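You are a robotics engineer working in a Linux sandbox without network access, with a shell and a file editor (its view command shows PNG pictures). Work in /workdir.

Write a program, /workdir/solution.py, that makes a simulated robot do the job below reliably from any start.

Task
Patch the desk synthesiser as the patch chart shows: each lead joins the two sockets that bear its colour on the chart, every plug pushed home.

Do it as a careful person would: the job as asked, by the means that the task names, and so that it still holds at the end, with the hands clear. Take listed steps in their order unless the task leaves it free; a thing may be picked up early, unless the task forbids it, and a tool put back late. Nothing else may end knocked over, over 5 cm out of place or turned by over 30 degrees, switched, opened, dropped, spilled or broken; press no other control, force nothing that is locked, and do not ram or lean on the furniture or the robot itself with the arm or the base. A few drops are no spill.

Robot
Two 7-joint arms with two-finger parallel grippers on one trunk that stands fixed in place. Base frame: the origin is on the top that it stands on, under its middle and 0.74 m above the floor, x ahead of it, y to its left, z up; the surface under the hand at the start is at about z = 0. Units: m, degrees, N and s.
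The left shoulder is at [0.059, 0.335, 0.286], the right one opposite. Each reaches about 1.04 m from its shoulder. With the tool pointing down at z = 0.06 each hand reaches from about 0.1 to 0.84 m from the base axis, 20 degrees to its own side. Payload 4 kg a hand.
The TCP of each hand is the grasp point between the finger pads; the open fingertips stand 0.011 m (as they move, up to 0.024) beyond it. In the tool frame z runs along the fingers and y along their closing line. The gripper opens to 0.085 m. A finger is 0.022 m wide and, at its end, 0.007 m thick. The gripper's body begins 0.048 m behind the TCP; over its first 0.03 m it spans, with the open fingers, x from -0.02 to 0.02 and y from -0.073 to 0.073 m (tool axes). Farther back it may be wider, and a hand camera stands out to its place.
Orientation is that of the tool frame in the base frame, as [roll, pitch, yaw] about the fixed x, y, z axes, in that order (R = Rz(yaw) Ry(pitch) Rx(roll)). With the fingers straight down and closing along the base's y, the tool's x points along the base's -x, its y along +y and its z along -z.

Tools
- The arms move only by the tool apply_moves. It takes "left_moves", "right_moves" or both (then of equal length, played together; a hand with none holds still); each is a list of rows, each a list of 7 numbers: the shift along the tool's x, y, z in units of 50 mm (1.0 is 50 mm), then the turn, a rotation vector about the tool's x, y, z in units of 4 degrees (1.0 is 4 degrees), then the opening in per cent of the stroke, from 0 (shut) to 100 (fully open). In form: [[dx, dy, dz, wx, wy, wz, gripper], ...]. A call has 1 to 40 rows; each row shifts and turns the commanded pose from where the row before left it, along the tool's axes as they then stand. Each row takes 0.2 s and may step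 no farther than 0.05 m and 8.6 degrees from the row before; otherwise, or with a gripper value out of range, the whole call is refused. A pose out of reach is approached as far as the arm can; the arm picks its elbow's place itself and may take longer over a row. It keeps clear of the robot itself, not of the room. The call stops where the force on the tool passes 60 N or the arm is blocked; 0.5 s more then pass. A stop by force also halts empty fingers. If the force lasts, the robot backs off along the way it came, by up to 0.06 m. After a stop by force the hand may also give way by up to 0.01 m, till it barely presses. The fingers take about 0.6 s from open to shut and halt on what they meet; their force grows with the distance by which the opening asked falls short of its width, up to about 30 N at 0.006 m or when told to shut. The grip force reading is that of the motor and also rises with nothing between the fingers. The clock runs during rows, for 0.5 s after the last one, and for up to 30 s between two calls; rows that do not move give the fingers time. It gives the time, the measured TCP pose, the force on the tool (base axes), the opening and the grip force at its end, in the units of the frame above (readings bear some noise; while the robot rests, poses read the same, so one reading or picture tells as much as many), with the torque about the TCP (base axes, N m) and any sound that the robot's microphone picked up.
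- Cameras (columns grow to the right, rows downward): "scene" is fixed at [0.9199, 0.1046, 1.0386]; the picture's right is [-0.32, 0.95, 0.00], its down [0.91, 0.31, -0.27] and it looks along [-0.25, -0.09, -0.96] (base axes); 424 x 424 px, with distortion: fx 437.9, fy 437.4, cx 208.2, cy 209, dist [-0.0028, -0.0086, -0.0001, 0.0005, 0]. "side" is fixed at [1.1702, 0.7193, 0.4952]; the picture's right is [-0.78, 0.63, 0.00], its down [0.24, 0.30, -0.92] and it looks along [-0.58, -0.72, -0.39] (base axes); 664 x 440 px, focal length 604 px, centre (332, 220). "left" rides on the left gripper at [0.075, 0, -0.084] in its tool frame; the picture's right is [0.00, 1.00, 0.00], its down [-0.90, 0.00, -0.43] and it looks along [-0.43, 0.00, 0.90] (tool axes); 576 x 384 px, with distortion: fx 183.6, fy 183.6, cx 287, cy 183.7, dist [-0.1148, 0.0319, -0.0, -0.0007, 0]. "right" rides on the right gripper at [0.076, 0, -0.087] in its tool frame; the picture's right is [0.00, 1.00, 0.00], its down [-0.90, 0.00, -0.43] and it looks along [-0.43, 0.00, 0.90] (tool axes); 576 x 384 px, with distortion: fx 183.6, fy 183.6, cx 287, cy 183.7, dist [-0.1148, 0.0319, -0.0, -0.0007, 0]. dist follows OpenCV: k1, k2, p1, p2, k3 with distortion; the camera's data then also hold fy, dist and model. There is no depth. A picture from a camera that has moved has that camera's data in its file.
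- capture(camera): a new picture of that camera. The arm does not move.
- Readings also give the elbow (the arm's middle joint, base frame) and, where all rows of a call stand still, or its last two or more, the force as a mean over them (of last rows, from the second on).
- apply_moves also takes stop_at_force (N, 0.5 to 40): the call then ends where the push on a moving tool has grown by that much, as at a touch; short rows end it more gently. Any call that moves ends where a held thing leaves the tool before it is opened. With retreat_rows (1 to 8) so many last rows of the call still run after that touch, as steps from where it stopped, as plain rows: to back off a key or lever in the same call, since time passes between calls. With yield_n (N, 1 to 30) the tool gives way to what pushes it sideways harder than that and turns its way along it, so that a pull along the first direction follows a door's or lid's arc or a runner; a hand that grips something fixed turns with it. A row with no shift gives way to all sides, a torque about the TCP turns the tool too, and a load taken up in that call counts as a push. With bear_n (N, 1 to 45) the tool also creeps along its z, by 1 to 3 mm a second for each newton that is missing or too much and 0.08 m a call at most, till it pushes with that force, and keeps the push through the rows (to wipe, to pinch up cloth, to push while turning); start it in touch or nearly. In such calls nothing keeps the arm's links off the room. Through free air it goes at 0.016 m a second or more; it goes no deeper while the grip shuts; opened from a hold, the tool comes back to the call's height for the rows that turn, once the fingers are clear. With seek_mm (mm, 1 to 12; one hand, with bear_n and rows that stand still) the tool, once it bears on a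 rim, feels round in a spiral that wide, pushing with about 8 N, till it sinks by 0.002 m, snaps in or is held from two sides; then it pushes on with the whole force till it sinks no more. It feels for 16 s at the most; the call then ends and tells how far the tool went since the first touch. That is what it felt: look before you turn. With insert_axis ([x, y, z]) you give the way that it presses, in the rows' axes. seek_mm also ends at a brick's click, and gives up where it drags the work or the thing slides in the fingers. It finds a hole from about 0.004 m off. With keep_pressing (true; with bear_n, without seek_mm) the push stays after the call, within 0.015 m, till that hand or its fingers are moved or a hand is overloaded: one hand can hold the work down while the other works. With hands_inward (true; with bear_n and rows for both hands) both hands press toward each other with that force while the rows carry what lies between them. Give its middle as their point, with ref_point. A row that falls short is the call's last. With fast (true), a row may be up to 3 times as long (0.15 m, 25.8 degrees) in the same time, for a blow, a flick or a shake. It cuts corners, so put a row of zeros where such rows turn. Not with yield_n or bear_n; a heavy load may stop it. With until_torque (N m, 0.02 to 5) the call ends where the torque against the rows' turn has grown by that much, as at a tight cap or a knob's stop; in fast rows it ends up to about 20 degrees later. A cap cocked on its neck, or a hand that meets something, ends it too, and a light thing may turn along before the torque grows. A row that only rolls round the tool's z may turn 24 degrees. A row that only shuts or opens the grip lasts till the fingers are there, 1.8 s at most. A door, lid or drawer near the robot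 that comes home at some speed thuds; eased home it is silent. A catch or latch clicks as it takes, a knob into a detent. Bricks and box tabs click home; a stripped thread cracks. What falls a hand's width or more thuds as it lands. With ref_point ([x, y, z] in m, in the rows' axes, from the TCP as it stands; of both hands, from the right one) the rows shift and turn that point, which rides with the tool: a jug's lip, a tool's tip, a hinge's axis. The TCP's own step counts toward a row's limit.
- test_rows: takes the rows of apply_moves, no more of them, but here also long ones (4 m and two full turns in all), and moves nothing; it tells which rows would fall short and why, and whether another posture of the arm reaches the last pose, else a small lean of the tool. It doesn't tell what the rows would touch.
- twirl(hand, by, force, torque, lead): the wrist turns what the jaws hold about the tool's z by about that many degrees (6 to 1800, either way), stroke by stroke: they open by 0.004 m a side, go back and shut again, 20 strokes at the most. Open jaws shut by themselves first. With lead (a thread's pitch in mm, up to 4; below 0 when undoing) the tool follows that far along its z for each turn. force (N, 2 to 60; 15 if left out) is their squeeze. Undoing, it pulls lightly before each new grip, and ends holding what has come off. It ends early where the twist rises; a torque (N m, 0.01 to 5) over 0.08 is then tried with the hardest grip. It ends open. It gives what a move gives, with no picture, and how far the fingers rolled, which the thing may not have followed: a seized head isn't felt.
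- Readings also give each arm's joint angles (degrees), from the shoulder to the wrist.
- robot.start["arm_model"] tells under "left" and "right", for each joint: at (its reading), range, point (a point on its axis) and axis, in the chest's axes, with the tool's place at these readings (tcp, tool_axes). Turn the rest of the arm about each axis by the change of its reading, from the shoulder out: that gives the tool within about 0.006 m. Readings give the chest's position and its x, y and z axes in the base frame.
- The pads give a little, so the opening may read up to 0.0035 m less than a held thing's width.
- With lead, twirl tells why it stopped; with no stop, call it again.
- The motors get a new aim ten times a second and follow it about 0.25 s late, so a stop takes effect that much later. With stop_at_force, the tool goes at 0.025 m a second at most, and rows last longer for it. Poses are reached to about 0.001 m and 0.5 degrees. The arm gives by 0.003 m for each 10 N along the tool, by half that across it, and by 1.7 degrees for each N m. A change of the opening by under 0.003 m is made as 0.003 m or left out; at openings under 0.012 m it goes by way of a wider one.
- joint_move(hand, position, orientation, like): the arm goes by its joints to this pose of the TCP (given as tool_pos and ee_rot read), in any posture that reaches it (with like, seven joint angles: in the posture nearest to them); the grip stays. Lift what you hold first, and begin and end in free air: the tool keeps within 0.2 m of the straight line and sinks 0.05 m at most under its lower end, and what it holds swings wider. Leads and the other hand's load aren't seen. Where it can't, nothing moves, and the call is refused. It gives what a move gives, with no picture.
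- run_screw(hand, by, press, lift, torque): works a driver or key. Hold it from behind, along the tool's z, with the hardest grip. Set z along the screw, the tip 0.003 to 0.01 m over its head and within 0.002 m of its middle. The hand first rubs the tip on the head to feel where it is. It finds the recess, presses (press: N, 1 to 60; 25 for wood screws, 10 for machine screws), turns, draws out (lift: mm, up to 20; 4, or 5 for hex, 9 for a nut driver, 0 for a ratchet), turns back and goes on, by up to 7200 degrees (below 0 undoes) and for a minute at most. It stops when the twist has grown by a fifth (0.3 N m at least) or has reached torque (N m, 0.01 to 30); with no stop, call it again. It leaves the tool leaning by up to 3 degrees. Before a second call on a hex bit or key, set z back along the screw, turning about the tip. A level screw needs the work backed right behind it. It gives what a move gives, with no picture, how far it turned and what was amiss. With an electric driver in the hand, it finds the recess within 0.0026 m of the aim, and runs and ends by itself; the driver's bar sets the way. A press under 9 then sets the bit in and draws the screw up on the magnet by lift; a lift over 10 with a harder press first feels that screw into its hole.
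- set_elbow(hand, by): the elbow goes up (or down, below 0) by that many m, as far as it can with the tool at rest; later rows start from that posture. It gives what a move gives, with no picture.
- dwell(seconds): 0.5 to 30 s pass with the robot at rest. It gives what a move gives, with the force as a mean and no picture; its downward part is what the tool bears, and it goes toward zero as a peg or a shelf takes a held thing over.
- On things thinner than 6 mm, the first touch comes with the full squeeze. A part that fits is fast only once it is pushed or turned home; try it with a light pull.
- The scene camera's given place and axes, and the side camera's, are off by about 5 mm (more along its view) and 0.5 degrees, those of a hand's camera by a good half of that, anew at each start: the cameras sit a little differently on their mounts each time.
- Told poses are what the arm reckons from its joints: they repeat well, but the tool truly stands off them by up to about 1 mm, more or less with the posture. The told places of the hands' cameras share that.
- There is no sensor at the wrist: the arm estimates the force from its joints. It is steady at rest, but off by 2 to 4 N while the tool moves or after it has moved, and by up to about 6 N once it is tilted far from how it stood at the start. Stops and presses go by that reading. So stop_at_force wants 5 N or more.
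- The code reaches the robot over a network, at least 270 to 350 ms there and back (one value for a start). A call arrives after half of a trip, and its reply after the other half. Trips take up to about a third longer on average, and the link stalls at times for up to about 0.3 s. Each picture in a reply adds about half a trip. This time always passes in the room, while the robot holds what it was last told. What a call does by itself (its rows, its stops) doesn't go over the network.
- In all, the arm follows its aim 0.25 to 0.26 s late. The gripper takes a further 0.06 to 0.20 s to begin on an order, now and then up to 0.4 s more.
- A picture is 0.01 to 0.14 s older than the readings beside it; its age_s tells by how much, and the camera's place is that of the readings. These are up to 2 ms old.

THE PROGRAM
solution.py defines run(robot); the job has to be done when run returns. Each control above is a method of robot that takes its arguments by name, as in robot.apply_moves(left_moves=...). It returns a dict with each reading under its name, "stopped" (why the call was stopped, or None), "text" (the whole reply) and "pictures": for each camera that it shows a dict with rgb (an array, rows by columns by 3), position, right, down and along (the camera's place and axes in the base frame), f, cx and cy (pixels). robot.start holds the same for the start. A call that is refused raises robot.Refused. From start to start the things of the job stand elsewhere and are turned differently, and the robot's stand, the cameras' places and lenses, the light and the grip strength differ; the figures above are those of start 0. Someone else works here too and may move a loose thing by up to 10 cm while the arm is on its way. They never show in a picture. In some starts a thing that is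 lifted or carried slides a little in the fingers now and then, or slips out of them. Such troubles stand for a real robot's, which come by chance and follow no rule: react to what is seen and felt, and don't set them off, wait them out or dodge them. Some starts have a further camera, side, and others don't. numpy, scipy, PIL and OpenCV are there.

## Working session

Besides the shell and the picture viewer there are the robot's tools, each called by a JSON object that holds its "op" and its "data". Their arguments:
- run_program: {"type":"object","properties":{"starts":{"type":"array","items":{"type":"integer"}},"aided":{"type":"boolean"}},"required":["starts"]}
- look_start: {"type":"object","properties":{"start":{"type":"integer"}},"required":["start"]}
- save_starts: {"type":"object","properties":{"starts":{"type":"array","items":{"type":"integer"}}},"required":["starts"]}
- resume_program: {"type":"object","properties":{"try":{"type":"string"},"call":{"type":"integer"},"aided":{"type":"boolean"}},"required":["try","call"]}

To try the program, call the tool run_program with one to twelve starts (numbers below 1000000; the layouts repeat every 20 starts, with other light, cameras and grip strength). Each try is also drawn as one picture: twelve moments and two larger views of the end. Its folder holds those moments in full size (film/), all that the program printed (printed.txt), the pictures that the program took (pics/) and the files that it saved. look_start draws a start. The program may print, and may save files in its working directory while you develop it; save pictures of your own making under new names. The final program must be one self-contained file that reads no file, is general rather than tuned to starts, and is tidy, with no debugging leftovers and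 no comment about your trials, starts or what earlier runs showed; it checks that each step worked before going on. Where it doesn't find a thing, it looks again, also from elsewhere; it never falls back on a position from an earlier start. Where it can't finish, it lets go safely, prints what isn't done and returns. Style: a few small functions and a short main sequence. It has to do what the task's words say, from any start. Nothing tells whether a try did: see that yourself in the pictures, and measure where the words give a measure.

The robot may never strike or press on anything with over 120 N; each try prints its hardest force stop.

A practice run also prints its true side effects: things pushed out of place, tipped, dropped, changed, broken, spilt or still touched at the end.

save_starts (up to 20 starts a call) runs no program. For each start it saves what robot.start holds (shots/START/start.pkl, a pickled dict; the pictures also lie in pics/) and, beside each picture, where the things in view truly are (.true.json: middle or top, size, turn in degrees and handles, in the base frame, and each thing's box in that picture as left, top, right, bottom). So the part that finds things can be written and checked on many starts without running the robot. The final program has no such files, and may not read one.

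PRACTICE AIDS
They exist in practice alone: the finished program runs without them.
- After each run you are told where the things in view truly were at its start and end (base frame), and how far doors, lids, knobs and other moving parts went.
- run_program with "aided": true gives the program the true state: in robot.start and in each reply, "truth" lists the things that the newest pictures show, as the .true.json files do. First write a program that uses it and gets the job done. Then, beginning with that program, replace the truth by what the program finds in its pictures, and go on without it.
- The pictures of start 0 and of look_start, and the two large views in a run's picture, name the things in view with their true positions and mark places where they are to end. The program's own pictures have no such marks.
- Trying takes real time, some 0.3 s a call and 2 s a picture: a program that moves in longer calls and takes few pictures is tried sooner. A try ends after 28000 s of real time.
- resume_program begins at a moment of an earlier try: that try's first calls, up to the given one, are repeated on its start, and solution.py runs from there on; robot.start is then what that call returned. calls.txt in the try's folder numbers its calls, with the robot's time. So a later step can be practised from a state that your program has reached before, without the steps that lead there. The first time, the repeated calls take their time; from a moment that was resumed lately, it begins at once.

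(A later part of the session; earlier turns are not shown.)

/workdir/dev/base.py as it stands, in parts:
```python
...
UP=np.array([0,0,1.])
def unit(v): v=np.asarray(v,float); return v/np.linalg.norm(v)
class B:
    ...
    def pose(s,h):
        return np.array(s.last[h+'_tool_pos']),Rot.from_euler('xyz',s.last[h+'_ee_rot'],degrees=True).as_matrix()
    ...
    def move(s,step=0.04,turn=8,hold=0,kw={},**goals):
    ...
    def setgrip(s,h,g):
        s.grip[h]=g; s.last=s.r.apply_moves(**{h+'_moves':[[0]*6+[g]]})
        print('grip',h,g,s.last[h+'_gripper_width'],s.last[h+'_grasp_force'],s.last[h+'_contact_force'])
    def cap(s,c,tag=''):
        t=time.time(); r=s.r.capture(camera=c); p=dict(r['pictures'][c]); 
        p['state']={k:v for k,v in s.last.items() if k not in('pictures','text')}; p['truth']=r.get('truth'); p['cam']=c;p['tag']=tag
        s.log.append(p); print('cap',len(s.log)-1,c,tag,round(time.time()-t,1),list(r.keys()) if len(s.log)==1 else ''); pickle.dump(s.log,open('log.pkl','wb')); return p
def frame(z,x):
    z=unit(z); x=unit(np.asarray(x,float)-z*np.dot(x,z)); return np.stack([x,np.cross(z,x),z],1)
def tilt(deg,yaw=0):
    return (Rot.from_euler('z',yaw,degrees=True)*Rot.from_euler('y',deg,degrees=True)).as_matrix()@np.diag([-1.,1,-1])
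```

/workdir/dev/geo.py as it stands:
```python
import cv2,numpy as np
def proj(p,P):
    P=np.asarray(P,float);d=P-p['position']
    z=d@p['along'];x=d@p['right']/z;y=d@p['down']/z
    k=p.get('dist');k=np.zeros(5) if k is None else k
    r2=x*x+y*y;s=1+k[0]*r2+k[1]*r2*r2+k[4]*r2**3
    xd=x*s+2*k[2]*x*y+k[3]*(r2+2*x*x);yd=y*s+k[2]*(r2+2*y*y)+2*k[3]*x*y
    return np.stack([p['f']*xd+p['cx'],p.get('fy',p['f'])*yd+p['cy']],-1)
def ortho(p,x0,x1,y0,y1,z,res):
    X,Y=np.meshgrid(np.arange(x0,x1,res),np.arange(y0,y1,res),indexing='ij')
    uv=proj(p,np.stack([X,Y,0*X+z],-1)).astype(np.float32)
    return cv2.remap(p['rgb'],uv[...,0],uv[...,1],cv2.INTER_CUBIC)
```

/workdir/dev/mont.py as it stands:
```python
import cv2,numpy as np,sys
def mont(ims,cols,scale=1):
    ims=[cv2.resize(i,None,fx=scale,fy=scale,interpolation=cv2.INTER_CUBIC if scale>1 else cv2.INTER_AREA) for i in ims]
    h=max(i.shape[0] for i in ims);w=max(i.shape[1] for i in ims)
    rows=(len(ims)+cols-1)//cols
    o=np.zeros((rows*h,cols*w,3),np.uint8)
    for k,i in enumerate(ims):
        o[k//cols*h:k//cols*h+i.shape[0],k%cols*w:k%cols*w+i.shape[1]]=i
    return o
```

View /workdir/view/a.png

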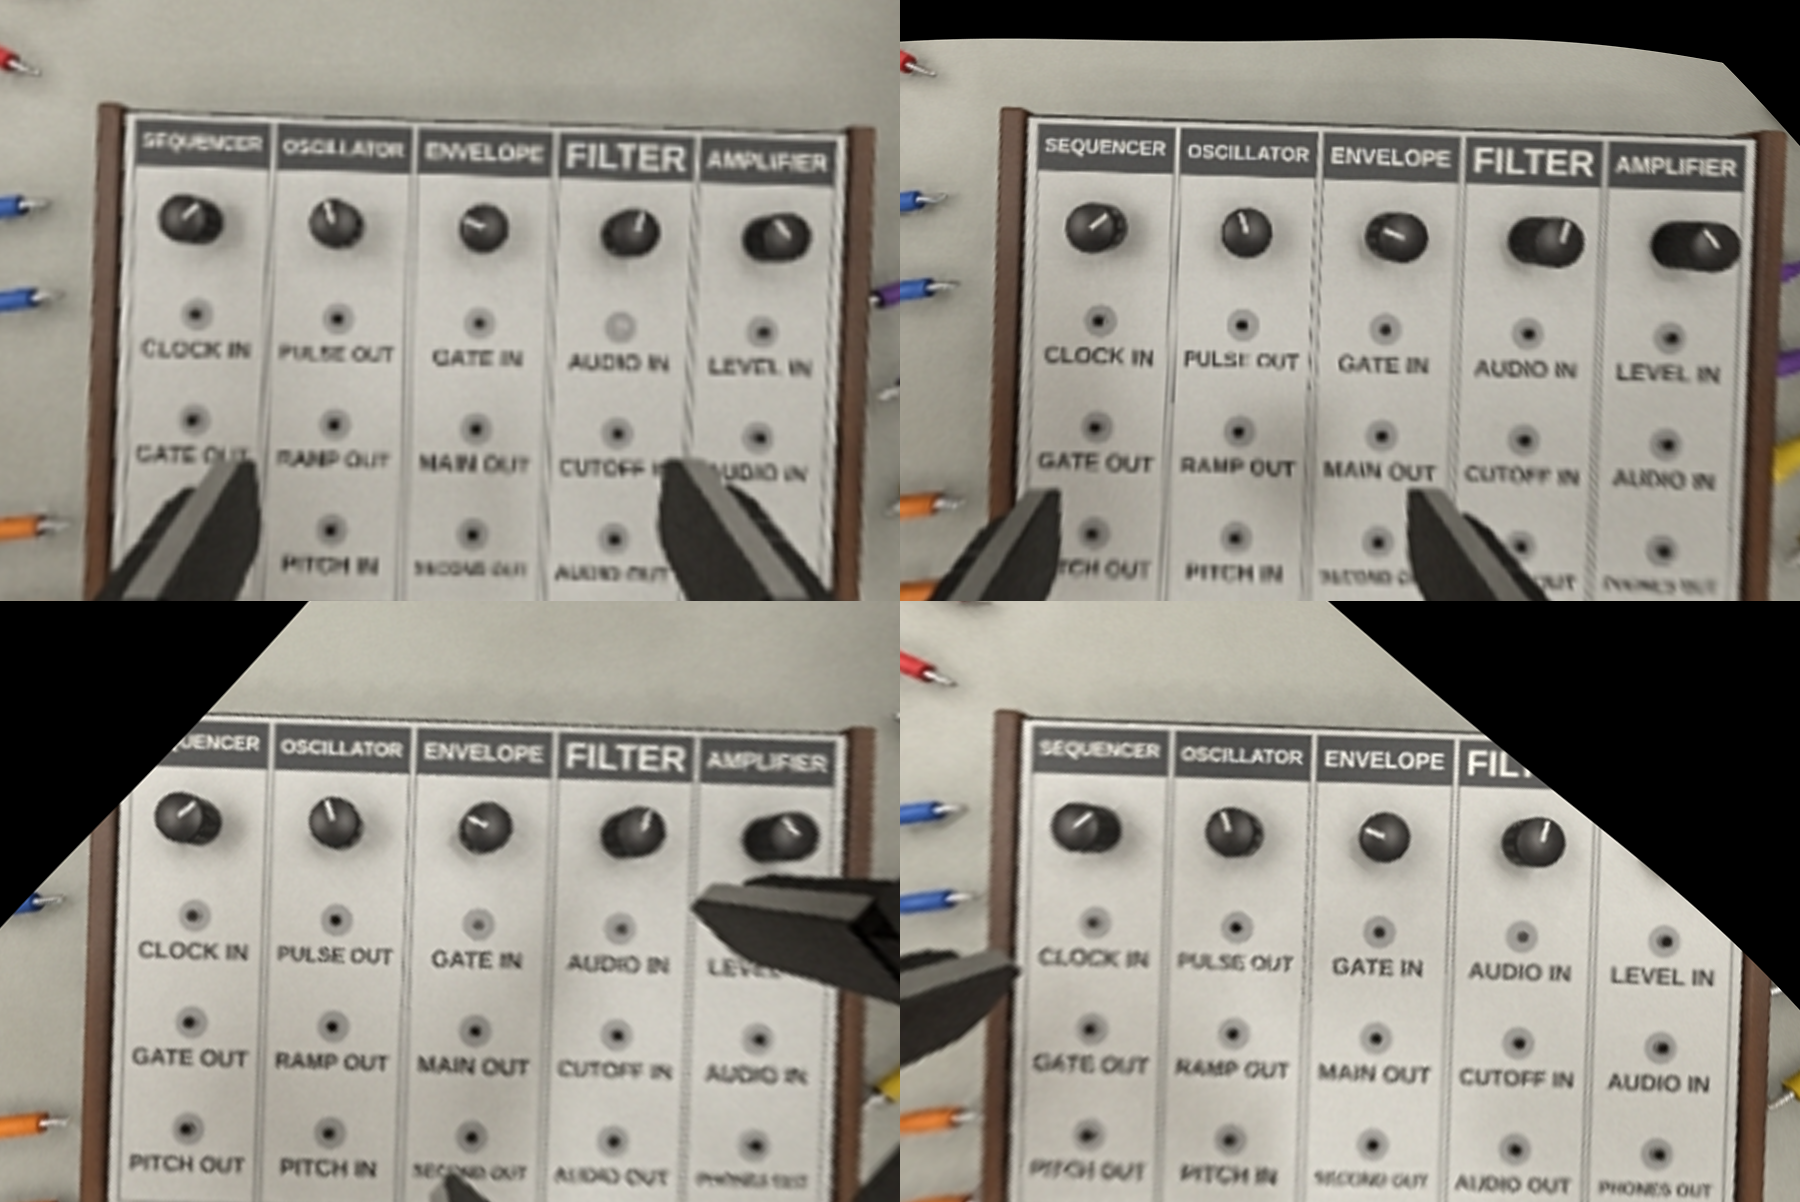

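View /workdir/view/b.png

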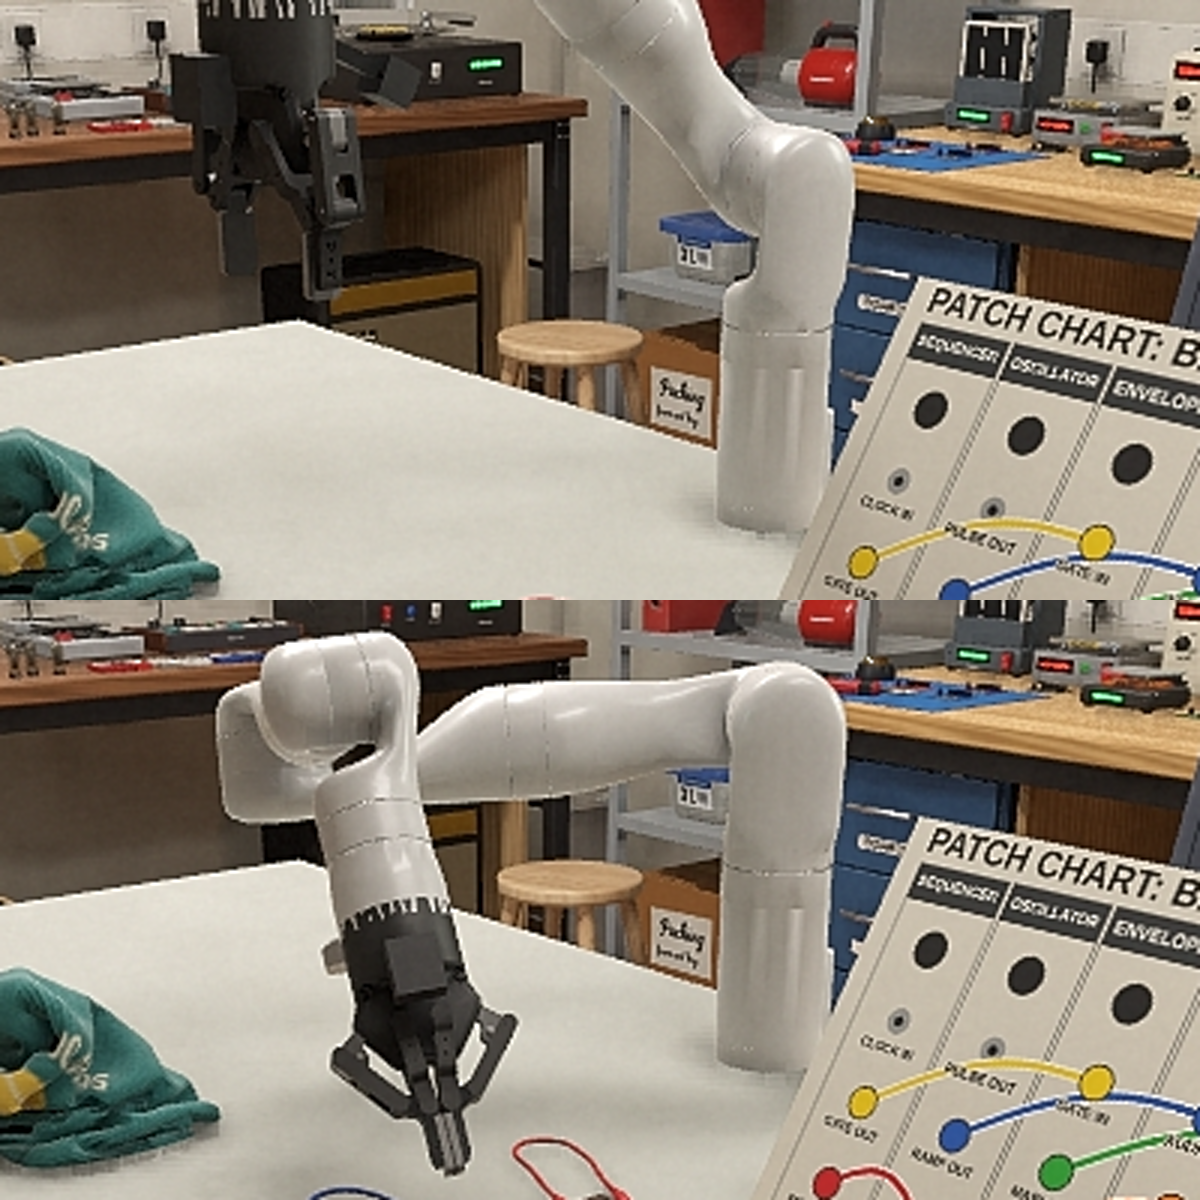

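```bash
cd /workdir; python3 -c "
import sys;sys.path.insert(0,'dev')
from mont import *
import pickle
L=pickle.load(open('runs/003_start0/log.pkl','rb'))
cv2.imwrite('view/a.png',np.vstack([mont([L[i]['rgb'][110:290,190:390,::-1] for i in (1,2,5,15)],4,1.8),mont([L[i]['rgb'][0:260,150:450,::-1] for i in (4,6,8,9,11,12,13,14)],4,1.2)]))
"
```

```text
(no output)
```

View /workdir/view/a.png

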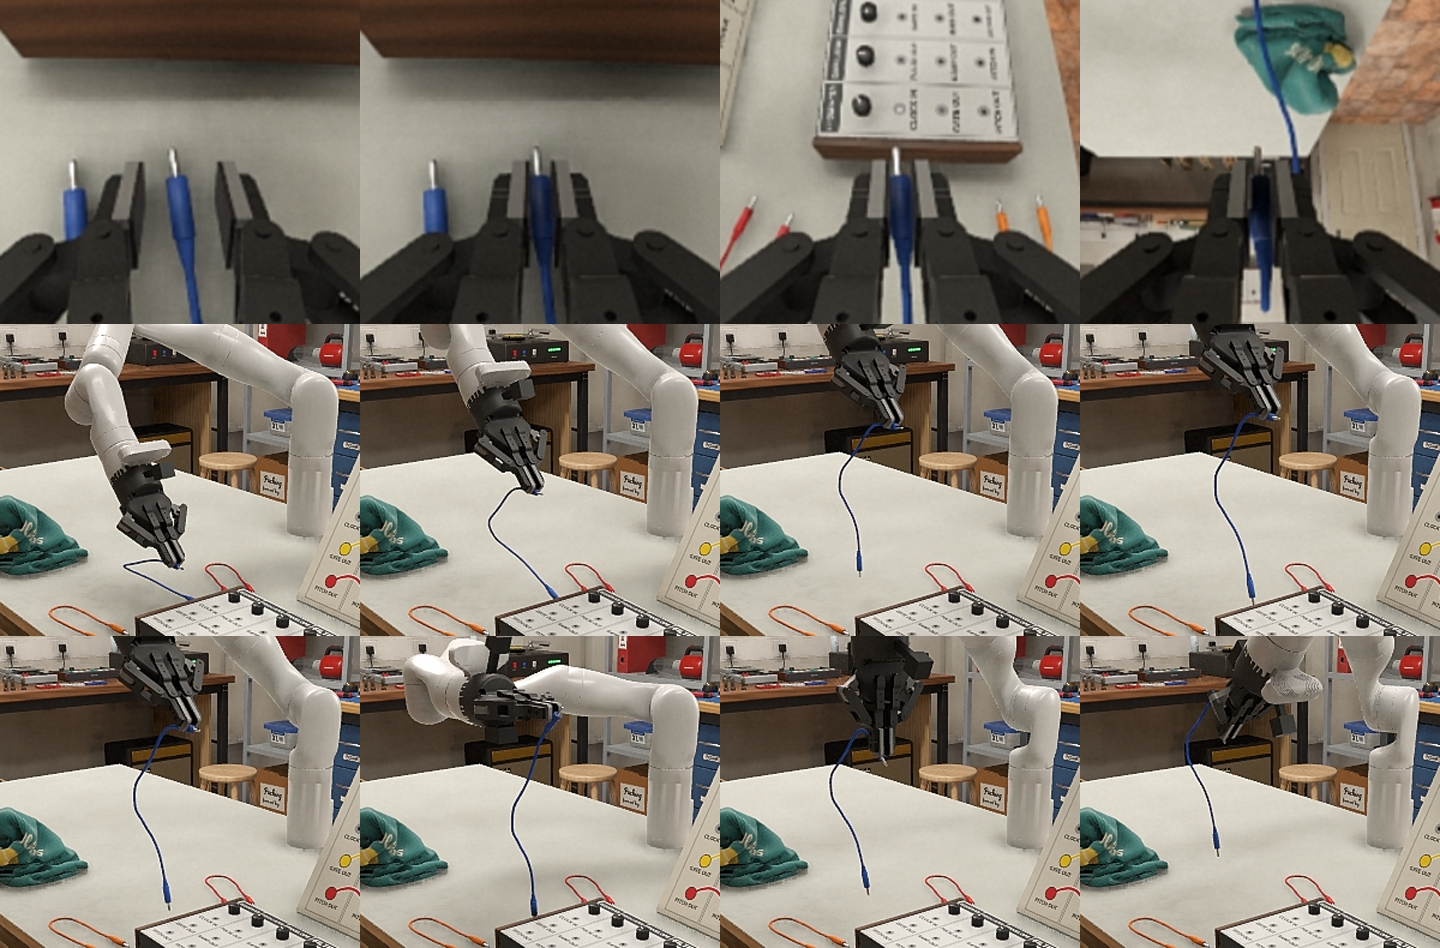

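```bash
cd /workdir; cat > dev/kin.py <<'E'
import numpy as np
from scipy.spatial.transform import Rotation as Rot
def rotv(a,t):
    K=np.array([[0,-a[2],a[1]],[a[2],0,-a[0]],[-a[1],a[0],0]]); return np.eye(3)+np.sin(t)*K+(1-np.cos(t))*K@K
class Kin:
    def __init__(s,start,h):
        m=start['arm_model'][h]; c=np.array(start['chest position'])
        s.q0=np.radians(m['at']); s.lim=np.radians(m['range']); s.P=np.array(m['point'])+c
        s.A=np.array(m['axis']); s.A/=np.linalg.norm(s.A,axis=1)[:,None]; s.tcp=np.array(m['tcp'])+c; s.R=Rot.from_matrix(np.array(m['tool_axes']).T).as_matrix()
    def fk(s,q):
        R=np.eye(3);t=np.zeros(3);P=[];A=[]
        for i in range(7):
            P.append(R@s.P[i]+t);A.append(R@s.A[i])
            Q=rotv(s.A[i],q[i]-s.q0[i]); t=t+R@(s.P[i]-Q@s.P[i]); R=R@Q
        return R@s.tcp+t,R@s.R,np.array(P),np.array(A)
    def ik(s,p,R,q,q3=None):
        q=np.array(q,float)
        if q3 is not None:q[2]=q3
        for it in range(80):
            p0,R0,P,A=s.fk(q)
            e=np.r_[p-p0,0.3*Rot.from_matrix(R@R0.T).as_rotvec()]
            if np.linalg.norm(e)<2e-4:return q,True
            J=np.vstack([np.cross(A,p0-P).T,0.3*A.T])
            if q3 is not None:J[:,2]=0
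            d=J.T@np.linalg.solve(J@J.T+1e-3*np.eye(6),e); q+=d*min(1,0.4/np.abs(d).max())
        return q,False
E
cat > dev/t1.py <<'E'
import sys;sys.path.insert(0,'dev')
from kin import *; from base import *
S=pickle.load(open('shots/0/start.pkl','rb'))
np.set_printoptions(precision=0,suppress=True,linewidth=200)
for h,sg in(('left',1),('right',-1)):
    K=Kin(S,h)
    print(h,'insertion: hand comes from azimuth az (180 = from the robot)')
    for az in (180,150,120,90,60):
        hdir=np.array([np.cos(np.radians(az)),sg*np.sin(np.radians(az)),0]); al=np.radians(35)
        R=frame(-np.cos(al)*UP-np.sin(al)*hdir,hdir)
        for q3 in(-40,0,40):
            q,ok=K.ik(np.array([0.58,0.05,0.08]),R,K.q0,np.radians(q3))
            print(az,q3,ok,(np.degrees(q)+180)%360-180,K.fk(q)[2][3]*1000)
    print(h,'pick')
    for az in (-30,0,30):
        a=np.array([np.sin(np.radians(az)),-sg*np.cos(np.radians(az)),0]); al=np.radians(45)
        R=frame(np.cos(al)*a-np.sin(al)*UP,a)
        for q3 in(-40,0,40):
            q,ok=K.ik(np.array([0.55,0.06+sg*0.22,0.03]),R,K.q0,np.radians(q3))
            print(az,q3,ok,(np.degrees(q)+180)%360-180,K.fk(q)[2][3]*1000)
E
python3 dev/t1.py
```

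```text
left insertion: hand comes from azimuth az (180 = from the robot)
180 -40 True [ 14.  49. -40. 106.  96.  48.  64.] [369. 263. 563.]
180 0 True [ 39.  41.   0. 107.  82.  21.  65.] [279. 159. 601.]
180 40 True [  65.   47.   40.  108.  -49.    7. -175.] [196.  51. 570.]
150 -40 True [  1.  47. -40. 112. 112.  25.  83.] [366. 332. 574.]
150 0 True [ 27.  39.   0. 113.  12.  -7. 170.] [299. 212. 611.]
150 40 True [  54.   45.   40.  114. -110.   27.  -79.] [239.  91. 582.]
120 -40 True [  -9.   50.  -40.  105.   32.    8. -163.] [374. 388. 560.]
120 0 True [ 16.  42.   0. 106. -77.  24. -66.] [331. 257. 599.]
120 40 True [ 42.  47.  40. 107. -93.  50. -62.] [296. 126. 568.]
90 -40 True [-11.  56. -40.  87.  -3.  36. -99.] [400. 403. 522.]
90 0 True [ 11.  49.   0.  88. -50.  48. -65.] [371. 275. 564.]
90 40 True [ 34.  54.  40.  90. -76.  70. -52.] [349. 145. 530.]
60 -40 True [ -5.  65. -40.  64.   2.  66. -78.] [438. 370. 467.]
60 0 True [ 12.  58.   0.  65. -35.  73. -56.] [412. 263. 506.]
60 40 True [ 29.  63.  40.  66. -65.  89. -42.] [392. 153. 474.]
left pick
-30 -40 True [-30.  73. -40.  66.   3.  77. 124.] [402. 538. 416.]
-30 0 True [-13.  66.   0.  67. -31.  83. 147.] [431. 423. 460.]
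-30 40 True [  5.  70.  40.  68. -60. 100. 163.] [457. 304. 423.]
0 -40 True [-42.  65. -40.  90.  -9.  47. 115.] [340. 589. 464.]
0 0 True [-19.  57.   0.  91. -50.  61. 145.] [391. 451. 516.]
0 40 True [  4.  63.  40.  92. -74.  87. 159.] [436. 310. 473.]
30 -40 True [-47.  60. -40. 114. -50.  14. 135.] [302. 600. 499.]
30 0 True [-20.  51.   0. 115. -85.  44. 159.] [363. 448. 553.]
30 40 True [  7.  57.  40. 116. -96.  75. 159.] [415. 294. 508.]
right insertion: hand comes from azimuth az (180 = from the robot)
180 -40 True [ 25.  55. -40.  92.  88.  54.  70.] [ 372. -192.  532.]
180 0 True [48. 47.  0. 92. 61. 29. 81.] [ 270. -106.  573.]
180 40 True [ 71.  52.  40.  94. -14.  18. 141.] [174. -14. 539.]
150 -40 True [ 14.  51. -40. 101.  99.  31.  90.] [ 378. -260.  552.]
150 0 True [ 38.  43.   0. 102.  88.   5.  85.] [ 290. -155.  592.]
150 40 True [  64.   49.   40.  103.  -95.   21. -106.] [208. -47. 560.]
120 -40 True [  4.  53. -40.  97.  55.  13. 167.] [ 392. -316.  543.]
120 0 True [ 28.  45.   0.  98. -70.  19. -83.] [ 326. -197.  584.]
120 40 True [ 52.  50.  40.  99. -92.  44. -76.] [266. -76. 551.]
90 -40 True [   1.   59.  -40.   81.    1.   34. -111.] [ 418. -334.  507.]
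90 0 True [ 21.  51.   0.  82. -50.  45. -75.] [ 368. -216.  548.]
90 40 True [ 43.  57.  40.  83. -79.  67. -63.] [325. -96. 514.]
60 -40 True [  6.  68. -40.  55.   2.  67. -85.] [ 448. -297.  445.]
60 0 True [ 20.  62.   0.  56. -36.  72. -66.] [ 411. -206.  482.]
60 40 True [ 36.  66.  40.  57. -69.  88. -54.] [ 378. -110.  452.]
right pick
-30 -40 True [-20.  71. -40.  70.  -2.  68. 118.] [ 430. -473.  425.]
-30 0 True [ -2.  64.   0.  71. -38.  76. 142.] [ 437. -348.  471.]
-30 40 True [ 17.  69.  40.  72. -67.  96. 157.] [ 439. -221.  433.]
0 -40 True [-30.  64. -40.  96. -17.  34. 111.] [ 384. -521.  474.]
0 0 True [ -6.  55.   0.  97. -61.  54. 145.] [ 403. -370.  526.]
0 40 True [ 19.  62.  40.  98. -83.  82. 154.] [ 415. -218.  483.]
30 -40 True [ -30.   59.  -40.  118. -126.   11. -162.] [ 367. -518.  504.]
30 0 True [  -3.   50.    0.  119. -106.   41.  165.] [ 380. -353.  557.]
30 40 True [  25.   57.   40.  120. -109.   71.  154.] [ 385. -188.  513.]
```

```bash
cd /workdir; cat dev/base.py - > solution.py <<'E'
def run(robot):
    b=B(robot)
    b.grip['right']=12
    R=frame([0,1,0],UP)
    b.move(left=([0.55,0.2,0.4],tilt(0)),right=([0.6,-0.1,0.25],frame([0,1,-1],UP)))
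    b.move(right=([0.6,0.0,0.14],frame([0,1,0],[-1,0,0])))
    b.move(left=([0.6,0.03,0.33],tilt(10,-20)));b.cap('left');b.cap('scene')
    b.move(left=([0.62,0.0,0.28],tilt(10,-20)));b.cap('left')
    b.move(right=([0.57,0.0,0.14],frame([0,1,0],UP)));b.cap('left')
    b.move(right=([0.57,0.0,0.14],frame([0,1,0],-UP+[-0.3,0,0])));b.cap('left')
E
```

```text
(no output)
```

{"op": "run_program", "data": {"starts": [0]}}

```text
start 0: the program ran to its end; ended at 21 s after 11 calls; force stops 0; side effects: none; picture: runs/004_start0/film.png
truly, at the start (base frame, m): red patch lead middle [0.371, -0.239, 0.002]; red plug middle [0.427, -0.167, 0.005], turned 165.0 degrees; red plug middle [0.386, -0.149, 0.005], turned 158.0 degrees; yellow patch lead middle [0.6, 0.36, 0.002]; yellow plug middle [0.668, 0.299, 0.005], turned -137.0 degrees; yellow plug middle [0.632, 0.274, 0.005], turned -142.0 degrees; blue patch lead middle [0.531, -0.249, 0.002]; blue plug middle [0.543, -0.158, 0.005], turned 1.0 degrees; blue plug middle [0.499, -0.164, 0.005], turned -170.0 degrees; green patch lead middle [0.473, 0.385, 0.002]; green plug middle [0.462, 0.295, 0.005], turned 162.0 degrees; green plug middle [0.42, 0.311, 0.005], turned -126.0 degrees; orange patch lead middle [0.681, -0.242, 0.002]; orange plug middle [0.694, -0.151, 0.005], turned -171.0 degrees; orange plug middle [0.651, -0.156, 0.005], turned -173.0 degrees; purple patch lead middle [0.537, 0.352, 0.002]
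truly, at the end (base frame, m): red patch lead middle [0.371, -0.239, 0.002]; red plug middle [0.427, -0.167, 0.005], turned 165.0 degrees; red plug middle [0.386, -0.149, 0.005], turned 158.0 degrees; yellow patch lead middle [0.6, 0.36, 0.002]; yellow plug middle [0.668, 0.299, 0.005], turned -137.0 degrees; yellow plug middle [0.632, 0.274, 0.005], turned -142.0 degrees; blue patch lead middle [0.531, -0.249, 0.002]; blue plug middle [0.543, -0.158, 0.005], turned 1.0 degrees; green patch lead middle [0.473, 0.385, 0.002]; green plug middle [0.462, 0.295, 0.005], turned 162.0 degrees; green plug middle [0.42, 0.311, 0.005], turned -126.0 degrees; orange patch lead middle [0.681, -0.242, 0.002]; orange plug middle [0.694, -0.151, 0.005], turned -171.0 degrees; orange plug middle [0.651, -0.156, 0.005], turned -173.0 degrees; purple patch lead middle [0.537, 0.352, 0.002]; purple plug middle [0.583, 0.273, 0.005], turned -155.0 degrees
move left 13 err [-0.5 -0.2 -0.6] 0.14 F [-0.5, -0.2, 0.0] w 0.0852 q [-2.9, 32.2, -39.1, 51.7, 20.0, 101.6, 152.5] None clock 3.3 real 2.0 []
move right 13 err [-0.1 -0.1  0.2] 0.25 F [0.4, 2.2, 2.0] w 0.0104 q [-25.9, 50.1, -54.5, 77.9, -5.9, 56.3, 80.5] None clock 3.3 real 2.0 []
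move right 13 err [-0.1  1.5  0.3] 0.44 F [-0.4, 3.5, 1.5] w 0.0104 q [-30.5, 115.0, -98.5, 80.3, 29.4, 42.9, 175.5] None clock 6.7 real 2.0 []
move left 5 err [-12.7  40.4  16.8] 5.33 F [0.4, 0.4, 1.0] w 0.0852 q [25.3, 52.4, -1.9, 17.0, 0.5, 118.0, 169.0] None clock 9.9 real 2.1 []
cap 0 left  0.8 ['stopped', 'text', 'taken', 'pictures']
cap 1 scene  0.6 
move left 3 err [-27.1  56.3  50.1] 4.58 F [0.0, 0.4, -0.1] w 0.0852 q [26.1, 54.3, -2.3, 16.2, 0.5, 116.7, 169.0] None clock 11.9 real 0.7 []
cap 2 left  0.6 
move right 12 err [ 0.4 -0.8 -0.4] 0.1 F [0.9, 4.4, 1.5] w 0.0104 q [-33.6, 103.5, -79.2, 86.9, -3.0, 35.9, 109.6] None clock 15.7 real 2.0 []
cap 3 left  0.6 
move right 21 err [-0.9  0.2 -0.5] 59.2 F [1.3, 3.8, 3.8] w 0.0104 q [-31.8, 122.1, -106.5, 87.5, 47.3, 44.4, 175.7] stopped in row 15 (right hand): the arm was blocked (upper arm on something outside); the commanded pose is now the measured one clock 19.9 real 2.4 []
cap 4 left  0.7
```

```bash
cd /workdir; cat > dev/t2.py <<'E'
import sys;sys.path.insert(0,'dev')
from mont import *
from geo import *
from base import *
L=pickle.load(open('runs/004_start0/log.pkl','rb'))
ims=[]
for i,ax in ((2,0),(3,1)):
    p=L[i];s=p['state'];t=np.array(s['right_tool_pos']);R=Rot.from_euler('xyz',s['right_ee_rot'],degrees=True).as_matrix()
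    Z,X=np.meshgrid(np.arange(-0.22,0.05,0.0003),np.arange(-0.12,0.12,0.0003))
    P=t+Z[...,None]*R[:,2]+X[...,None]*R[:,ax]
    uv=proj(p,P).astype(np.float32)
    im=cv2.remap(p['rgb'],uv[...,0],uv[...,1],cv2.INTER_CUBIC)[...,::-1]
    im=(255*(im/255.)**0.6).astype(np.uint8).copy()
    for z in range(-220,50,20):
        c=int((z+220)/0.3);cv2.line(im,(c,0),(c,800),(0,255,255) if z else (0,0,255),1);cv2.putText(im,str(z),(c,12),0,0.4,(0,0,255))
    for x in range(-120,120,20):
        c=int((x+120)/0.3);cv2.line(im,(0,c),(900,c),(0,255,255) if x else (0,0,255),1);cv2.putText(im,str(x),(0,c),0,0.4,(0,0,255))
    ims.append(im);print(R.T@(p['position']-t))
cv2.imwrite('view/a.png',mont(ims,2,0.9))
E
python3 dev/t2.py
```

```text
[0.06763554 0.28206061 0.07436623]
[ 0.2832     -0.03826852  0.07536691]
```

View /workdir/view/a.png

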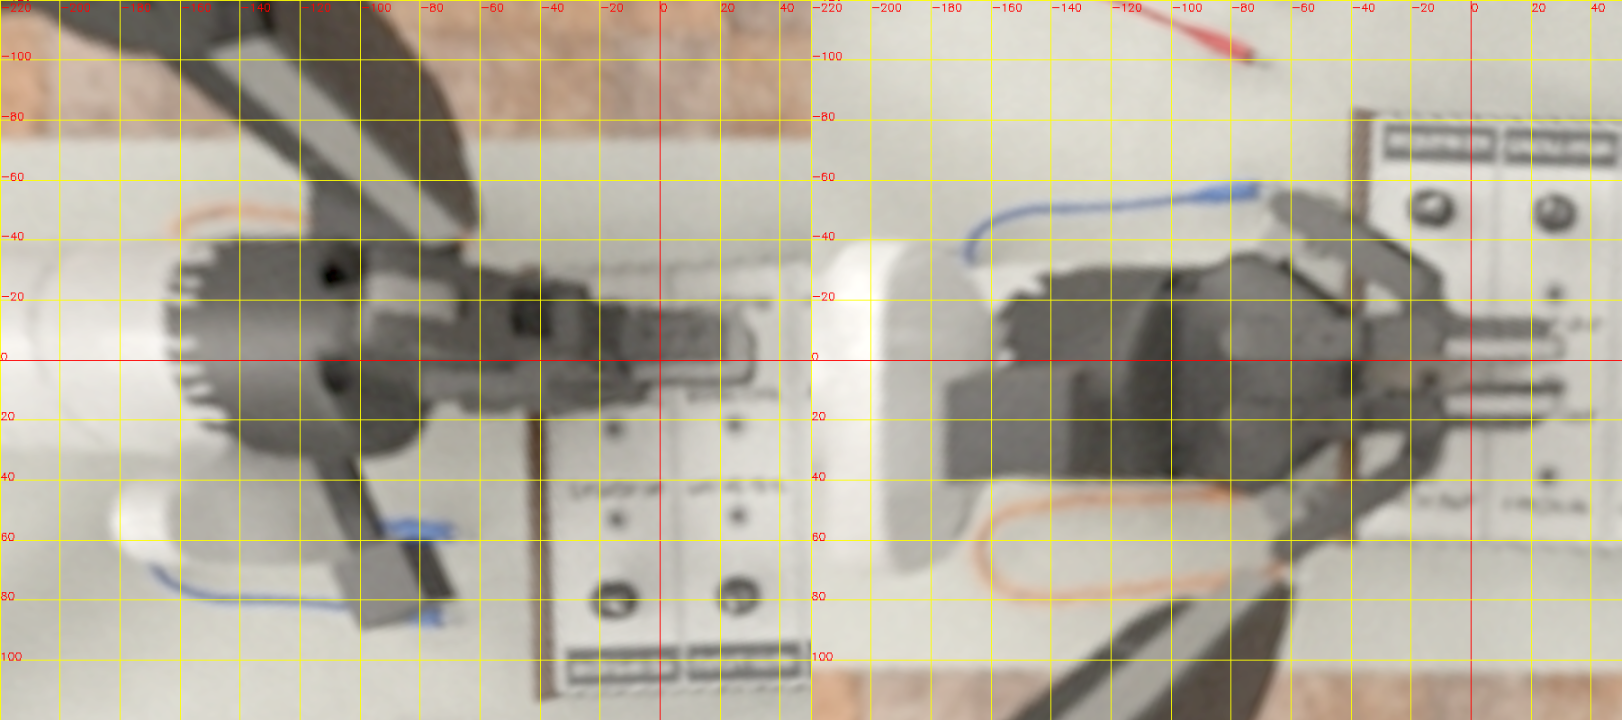

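```bash
cd /workdir; cat > dev/t3.py <<'E'
import sys;sys.path.insert(0,'dev')
from mont import *
from geo import *
from base import *
from scipy.optimize import least_squares
L=pickle.load(open('runs/002_start0/log.pkl','rb'))
def grid(v):
    c,r=np.meshgrid(np.arange(5)-2,np.arange(3)-1);
    P=np.stack([r.ravel()*v[4],c.ravel()*v[5],0*c.ravel()],1)
    return P@Rot.from_euler('z',v[3]).as_matrix().T+v[:3]
def corr(p,d):
    R=np.stack([p['right'],p['down'],p['along']],1);q=dict(p);q['position']=p['position']+R@d[:3];R=R@Rot.from_rotvec(d[3:]).as_matrix()
    q['right'],q['down'],q['along']=R.T;return q
v=np.array([0.593,0.062,0.04,-0.03,0.0425,0.057]);d=np.zeros(6)
r=np.hypot(*np.mgrid[-32:33,-32:33])*0.25
T=(np.clip((r-6.2)/0.8,-1,1)).astype(np.float32)
for it in range(3):
    obs=[]
    for i in (2,3,4,5,6):
        p=corr(L[i],d)
        for k,s in enumerate(grid(v)):
            im=ortho(p,s[0]-0.014,s[0]+0.0141,s[1]-0.014,s[1]+0.0141,s[2],0.00025).mean(2).astype(np.float32)
            m=cv2.matchTemplate(im,T,cv2.TM_CCOEFF_NORMED);a,b=np.unravel_index(m.argmax(),m.shape)
            if m.max()>0.5 and im.min()>0 and np.percentile(im,15)>90: obs.append((i,k,proj(p,s+np.array([a-24,b-24,0])*0.00025)))
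    def res(x):
        G=grid(x[:6]);C={i:corr(L[i],x[6:]) for i in range(2,7)}
        return np.r_[np.concatenate([proj(C[i],G[k])-uv for i,k,uv in obs]),x[6:9]/0.003*0.3,x[9:]/0.005*0.3]
    s=least_squares(res,np.r_[v,d],loss='soft_l1',f_scale=0.5,x_scale=0.001);v,d=s.x[:6],s.x[6:]
    print(len(obs),np.round(v,4),np.round(d,4),np.median(np.abs(s.fun)))
print(grid(v).round(4))
for i in range(2,7): print(i,np.round(np.mean([s.fun[2*j:2*j+2] for j,o in enumerate(obs) if o[0]==i],0),2))
p=corr(L[6],d)
cv2.imwrite('view/a.png',mont([ortho(p,0.48,0.56,-0.2,-0.11,0.005,0.0001)[...,::-1],cv2.resize(L[6]['rgb'][110:230,390:525,::-1],(900,800),interpolation=cv2.INTER_CUBIC)],2,0.8))
E
python3 dev/t3.py
```

```text
65 [ 0.5917  0.0587  0.0506 -0.0326  0.0413  0.0551] [-0.0015  0.0016 -0.0049 -0.0039  0.0001  0.0017] 0.11503203173215582
64 [ 0.5912  0.0583  0.0514 -0.0366  0.041   0.0546] [-0.0012  0.001  -0.004  -0.0056 -0.0023  0.0048] 0.08695030705167994
64 [ 0.5913  0.0583  0.0515 -0.0365  0.041   0.0546] [-0.0013  0.0012 -0.0041 -0.0053 -0.0019  0.005 ] 0.05590392107771436
[[ 0.5463 -0.0492  0.0515]
 [ 0.5483  0.0053  0.0515]
 [ 0.5503  0.0598  0.0515]
 [ 0.5523  0.1143  0.0515]
 [ 0.5543  0.1689  0.0515]
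 [ 0.5873 -0.0507  0.0515]
 [ 0.5893  0.0038  0.0515]
 [ 0.5913  0.0583  0.0515]
 [ 0.5932  0.1128  0.0515]
 [ 0.5952  0.1674  0.0515]
 [ 0.6282 -0.0522  0.0515]
 [ 0.6302  0.0023  0.0515]
 [ 0.6322  0.0568  0.0515]
 [ 0.6342  0.1113  0.0515]
 [ 0.6362  0.1659  0.0515]]
2 [0.1  0.07]
3 [0.01 0.16]
4 [ 0.02 -0.1 ]
5 [-0.07 -0.1 ]
6 [-0.02 -0.01]
```

View /workdir/view/a.png

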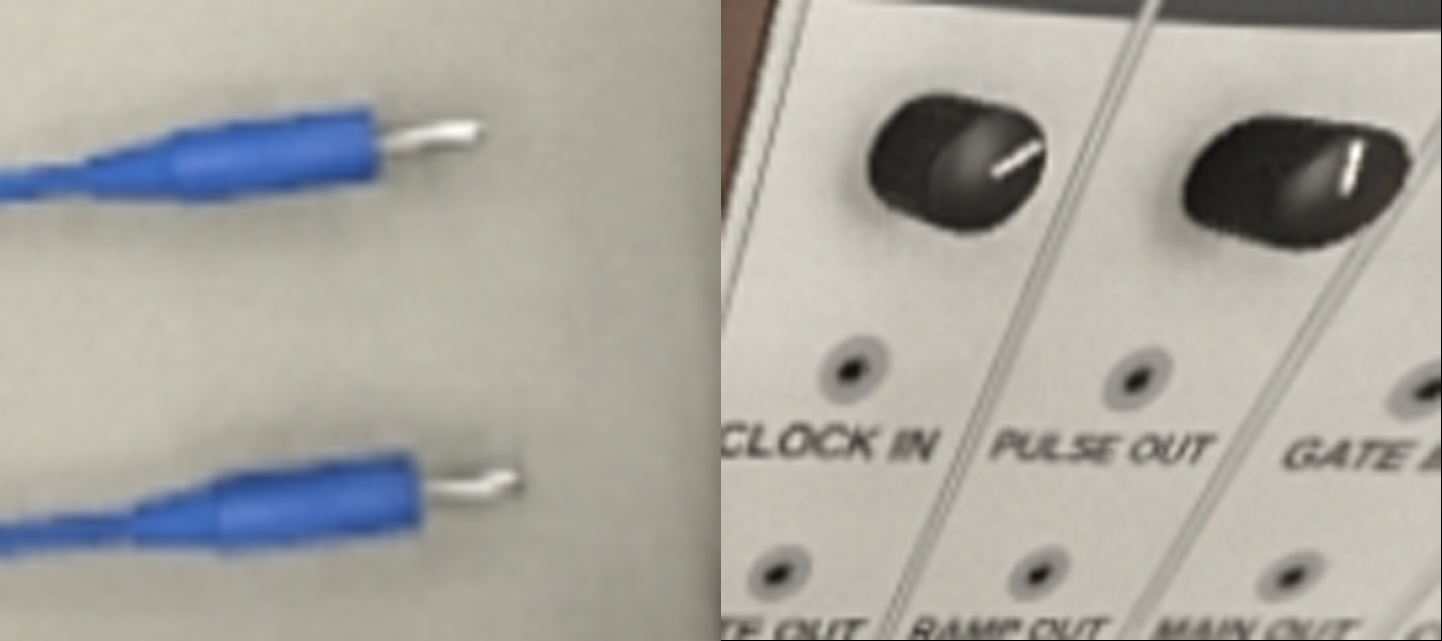

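```bash
cd /workdir; cat >> dev/base.py <<'E'
def plugs(b,col):
    return [(t['centre'],t['tilt'],t['yaw']) for t in b.last['truth'] if t['name']==col+' plug']
def ins_frame(az,al):
    h=np.array([np.cos(np.radians(az)),np.sin(np.radians(az)),0]); al=np.radians(al)
    return frame(-np.cos(al)*UP-np.sin(al)*h,h)
E
cat dev/base.py - > solution.py <<'E'
def run(robot):
    b=B(robot)
    b.move(left=([0.5,0.35,0.32],tilt(0)),right=([0.543,-0.2,0.2],tilt(0,-90)))
    b.grip['right']=30
    a=unit([-0.12,1,0.]); al=np.radians(36)
    R=frame(np.cos(al)*a-np.sin(al)*UP,a)
    c=np.array([0.543,-0.158,0.005]); front=c+0.011*a
    corner=front-0.015*a-UP*0.0042
    tcp=corner-R@np.array([-0.011,0,0.024])
    b.move(right=(tcp+UP*0.03,R))
    b.move(right=(tcp,R),step=0.01,hold=2)
    b.setgrip('right',0);b.cap('right')
    p,R=b.pose('right'); tip=R.T@(c+0.025*a-p); print('tip in hand',tip)
    b.move(right=(tcp+UP*0.25,R),step=0.02);print(plugs(b,'blue'))
    R=ins_frame(-160,36); s=np.array([0.5893,0.0038,0.0515])
    b.move(right=([0.6,-0.1,0.27],R),step=0.02)
    b.move(right=(s+UP*0.05-R@tip+[0,-0.03,0],R),step=0.02)
    b.move(right=(s+UP*0.008-R@tip,R),left=([0.57,0.14,0.15],ins_frame(145,36)),step=0.02,hold=3)
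    b.cap('right');b.cap('left');b.cap('side');print(plugs(b,'blue'))
    for k in range(22):
        b.last=robot.apply_moves(right_moves=[[*map(float,R.T@(-UP*(0.006 if k==0 else 0.001))/0.05),0,0,0,0]]+[[0]*7]*2)
        p,Rn=b.pose('right'); print(k,((p+Rn@tip-s)*1000).round(1),b.last['right_contact_force'],b.last['stopped'],plugs(b,'blue'),[l for l in b.last['text'].split('\n') if 'sound' in l or 'heard' in l])
        if abs(b.last['right_contact_force'][2])>25:break
    b.cap('right');b.cap('left');b.cap('side')
    print(b.last['text'])
    b.setgrip('right',30)
    p,R=b.pose('right');b.move(right=(p-R[:,2]*0.07,R),step=0.02)
    b.cap('right');b.cap('left');b.cap('side');print(plugs(b,'blue'))
E
cat > dev/show.py <<'E'
import sys;sys.path.insert(0,'dev')
from mont import *
import pickle,glob
d=sys.argv[1] if sys.argv[1]!='last' else sorted(glob.glob('runs/*'))[-1]
L=pickle.load(open(d+'/log.pkl','rb'))
idx=eval(sys.argv[2]);cols=int(sys.argv[3]);sc=float(sys.argv[4]);crop=eval(sys.argv[5]) if len(sys.argv)>5 else None
ims=[]
for i in idx:
    im=L[i]['rgb'][...,::-1]
    if L[i]['cam']=='side': im=im[120:360,220:580]
    elif crop: im=im[crop[0]:crop[1],crop[2]:crop[3]]
    ims.append(im)
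cv2.imwrite('view/a.png',mont(ims,cols,sc))
E
```

```text
(no output)
```

{"op": "run_program", "data": {"starts": [0], "aided": true}}

```text
start 0: the program ran to its end; ended at 63 s after 42 calls; force stops 0; side effects: none; picture: runs/005_start0/film.png
truly, at the start (base frame, m): red patch lead middle [0.371, -0.239, 0.002]; red plug middle [0.427, -0.167, 0.005], turned 165.0 degrees; red plug middle [0.386, -0.149, 0.005], turned 158.0 degrees; yellow patch lead middle [0.6, 0.36, 0.002]; yellow plug middle [0.668, 0.299, 0.005], turned -137.0 degrees; yellow plug middle [0.632, 0.274, 0.005], turned -142.0 degrees; blue patch lead middle [0.531, -0.249, 0.002]; blue plug middle [0.543, -0.158, 0.005], turned 1.0 degrees; blue plug middle [0.499, -0.164, 0.005], turned -170.0 degrees; green patch lead middle [0.473, 0.385, 0.002]; green plug middle [0.462, 0.295, 0.005], turned 162.0 degrees; green plug middle [0.42, 0.311, 0.005], turned -126.0 degrees; orange patch lead middle [0.681, -0.242, 0.002]; orange plug middle [0.694, -0.151, 0.005], turned -171.0 degrees; orange plug middle [0.651, -0.156, 0.005], turned -173.0 degrees; purple patch lead middle [0.537, 0.352, 0.002]
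truly, at the end (base frame, m): red patch lead middle [0.371, -0.239, 0.002]; red plug middle [0.427, -0.167, 0.005], turned 165.0 degrees; red plug middle [0.386, -0.149, 0.005], turned 158.0 degrees; yellow patch lead middle [0.6, 0.36, 0.002]; yellow plug middle [0.668, 0.299, 0.005], turned -137.0 degrees; yellow plug middle [0.632, 0.274, 0.005], turned -142.0 degrees; blue patch lead middle [0.658, -0.034, 0.109]; blue plug middle [0.59, 0.004, 0.067], turned 21.0 degrees; blue plug middle [0.65, -0.109, 0.022], turned 66.0 degrees; green patch lead middle [0.473, 0.385, 0.002]; green plug middle [0.462, 0.295, 0.005], turned 162.0 degrees; green plug middle [0.42, 0.311, 0.005], turned -126.0 degrees; orange patch lead middle [0.681, -0.242, 0.002]; orange plug middle [0.694, -0.151, 0.005], turned -171.0 degrees; orange plug middle [0.651, -0.156, 0.005], turned -173.0 degrees; purple patch lead middle [0.537, 0.352, 0.002]
0)] []
11 [-0.1 -1.1 -7.3] [1.4, 0.1, 6.1] None [([0.589, 0.004, 0.07], 0, 21.0), ([0.65, -0.109, 0.022], 32, 68.0)] []
12 [-0.1 -1.1 -7.5] [1.0, -0.2, 6.8] None [([0.589, 0.004, 0.07], 0, 21.0), ([0.65, -0.109, 0.022], 32, 68.0)] []
13 [-0.1 -1.  -7.8] [0.7, -0.6, 8.2] None [([0.589, 0.004, 0.069], 0, 21.0), ([0.65, -0.109, 0.022], 32, 68.0)] []
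14 [-0.1 -0.9 -7.9] [0.4, -0.8, 8.7] None [([0.589, 0.004, 0.069], 0, 21.0), ([0.65, -0.109, 0.022], 32, 68.0)] []
15 [-0.1 -0.9 -8.3] [0.4, -0.7, 10.0] None [([0.589, 0.004, 0.069], 0, 21.0), ([0.65, -0.109, 0.022], 32, 68.0)] []
16 [-0.1 -0.9 -8.8] [0.2, -0.1, 11.9] None [([0.589, 0.004, 0.068], 0, 21.0), ([0.65, -0.109, 0.022], 32, 68.0)] []
17 [ 0.  -0.8 -9. ] [0.1, -0.4, 12.2] None [([0.589, 0.004, 0.068], 0, 21.0), ([0.65, -0.109, 0.022], 32, 68.0)] []
18 [ 0.3 -0.6 -9.5] [-0.7, -0.8, 13.2] None [([0.589, 0.004, 0.068], 1, 21.0), ([0.65, -0.109, 0.022], 32, 67.0)] []
19 [ 0.6 -0.4 -9.9] [-1.7, -1.4, 14.0] None [([0.59, 0.004, 0.067], 2, 21.0), ([0.65, -0.109, 0.022], 32, 66.0)] []
20 [ 0.6 -0.4 -9.9] [-1.1, -1.0, 14.2] None [([0.59, 0.004, 0.067], 2, 21.0), ([0.65, -0.109, 0.022], 32, 66.0)] []
21 [  0.9  -0.2 -10. ] [-1.5, -1.5, 15.5] None [([0.59, 0.004, 0.067], 2, 21.0), ([0.65, -0.109, 0.022], 32, 66.0)] []
cap 4 right  0.8 
cap 5 left  0.9 
cap 6 side  0.8 
clock: 56.6
left_tool_pos: [0.5703, 0.1401, 0.1506]
left_ee_rot: [-179.9, 36.2, 145.2]
left_contact_force: [0.2, -0.5, 0.1]
left_mean force: [0.4, -0.55, 0.01]
left_ft_torque: [0.12, -0.04, 0.19]
left_gripper_width: 0.0852
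left_grasp_force: 0.1
left_joint angles: [-7.1, 30.6, -27.6, 117.5, 54.1, 1.1, 148.0]
left_elbow: [0.269, 0.362, 0.65]
right_tool_pos: [0.5724, -0.0028, 0.0826]
right_ee_rot: [179.9, 36.9, -160.1]
right_contact_force: [-1.5, -1.5, 15.5]
right_mean force: [-1.5, -1.36, 15.43]
right_ft_torque: [-0.05, 0.05, 0.04]
right_gripper_width: 0.0096
right_grasp_force: 29.5
right_joint angles: [8.8, 51.2, -45.4, 108.8, 108.8, 41.2, 72.4]
right_elbow: [0.3819, -0.288, 0.5529]
right joints allow a turn about the tool's z of: [290.0, -190.0]
chest position: [-0.0003, 0.0, 0.2858]
chest axes: [[1.0, 0.0, 0.0002], [0.0, 1.0, 0.0], [-0.0002, 0.0, 1.0]]
grip right 30 0.0252 0.0 [1.7, -1.2, 3.9]
move right 4 err [-0.3 -0.3 -7.2] 1.0 F [1.8, 1.1, 4.1] w 0.0252 q [7.1, 42.0, -48.3, 114.2, 99.5, 40.0, 76.0] None clock 61.4 real 1.1 []
cap 7 right  0.6 
cap 8 left  0.7 
cap 9 side  0.6 
[([0.59, 0.004, 0.067], 1, 21.0), ([0.65, -0.109, 0.022], 32, 66.0)]
```

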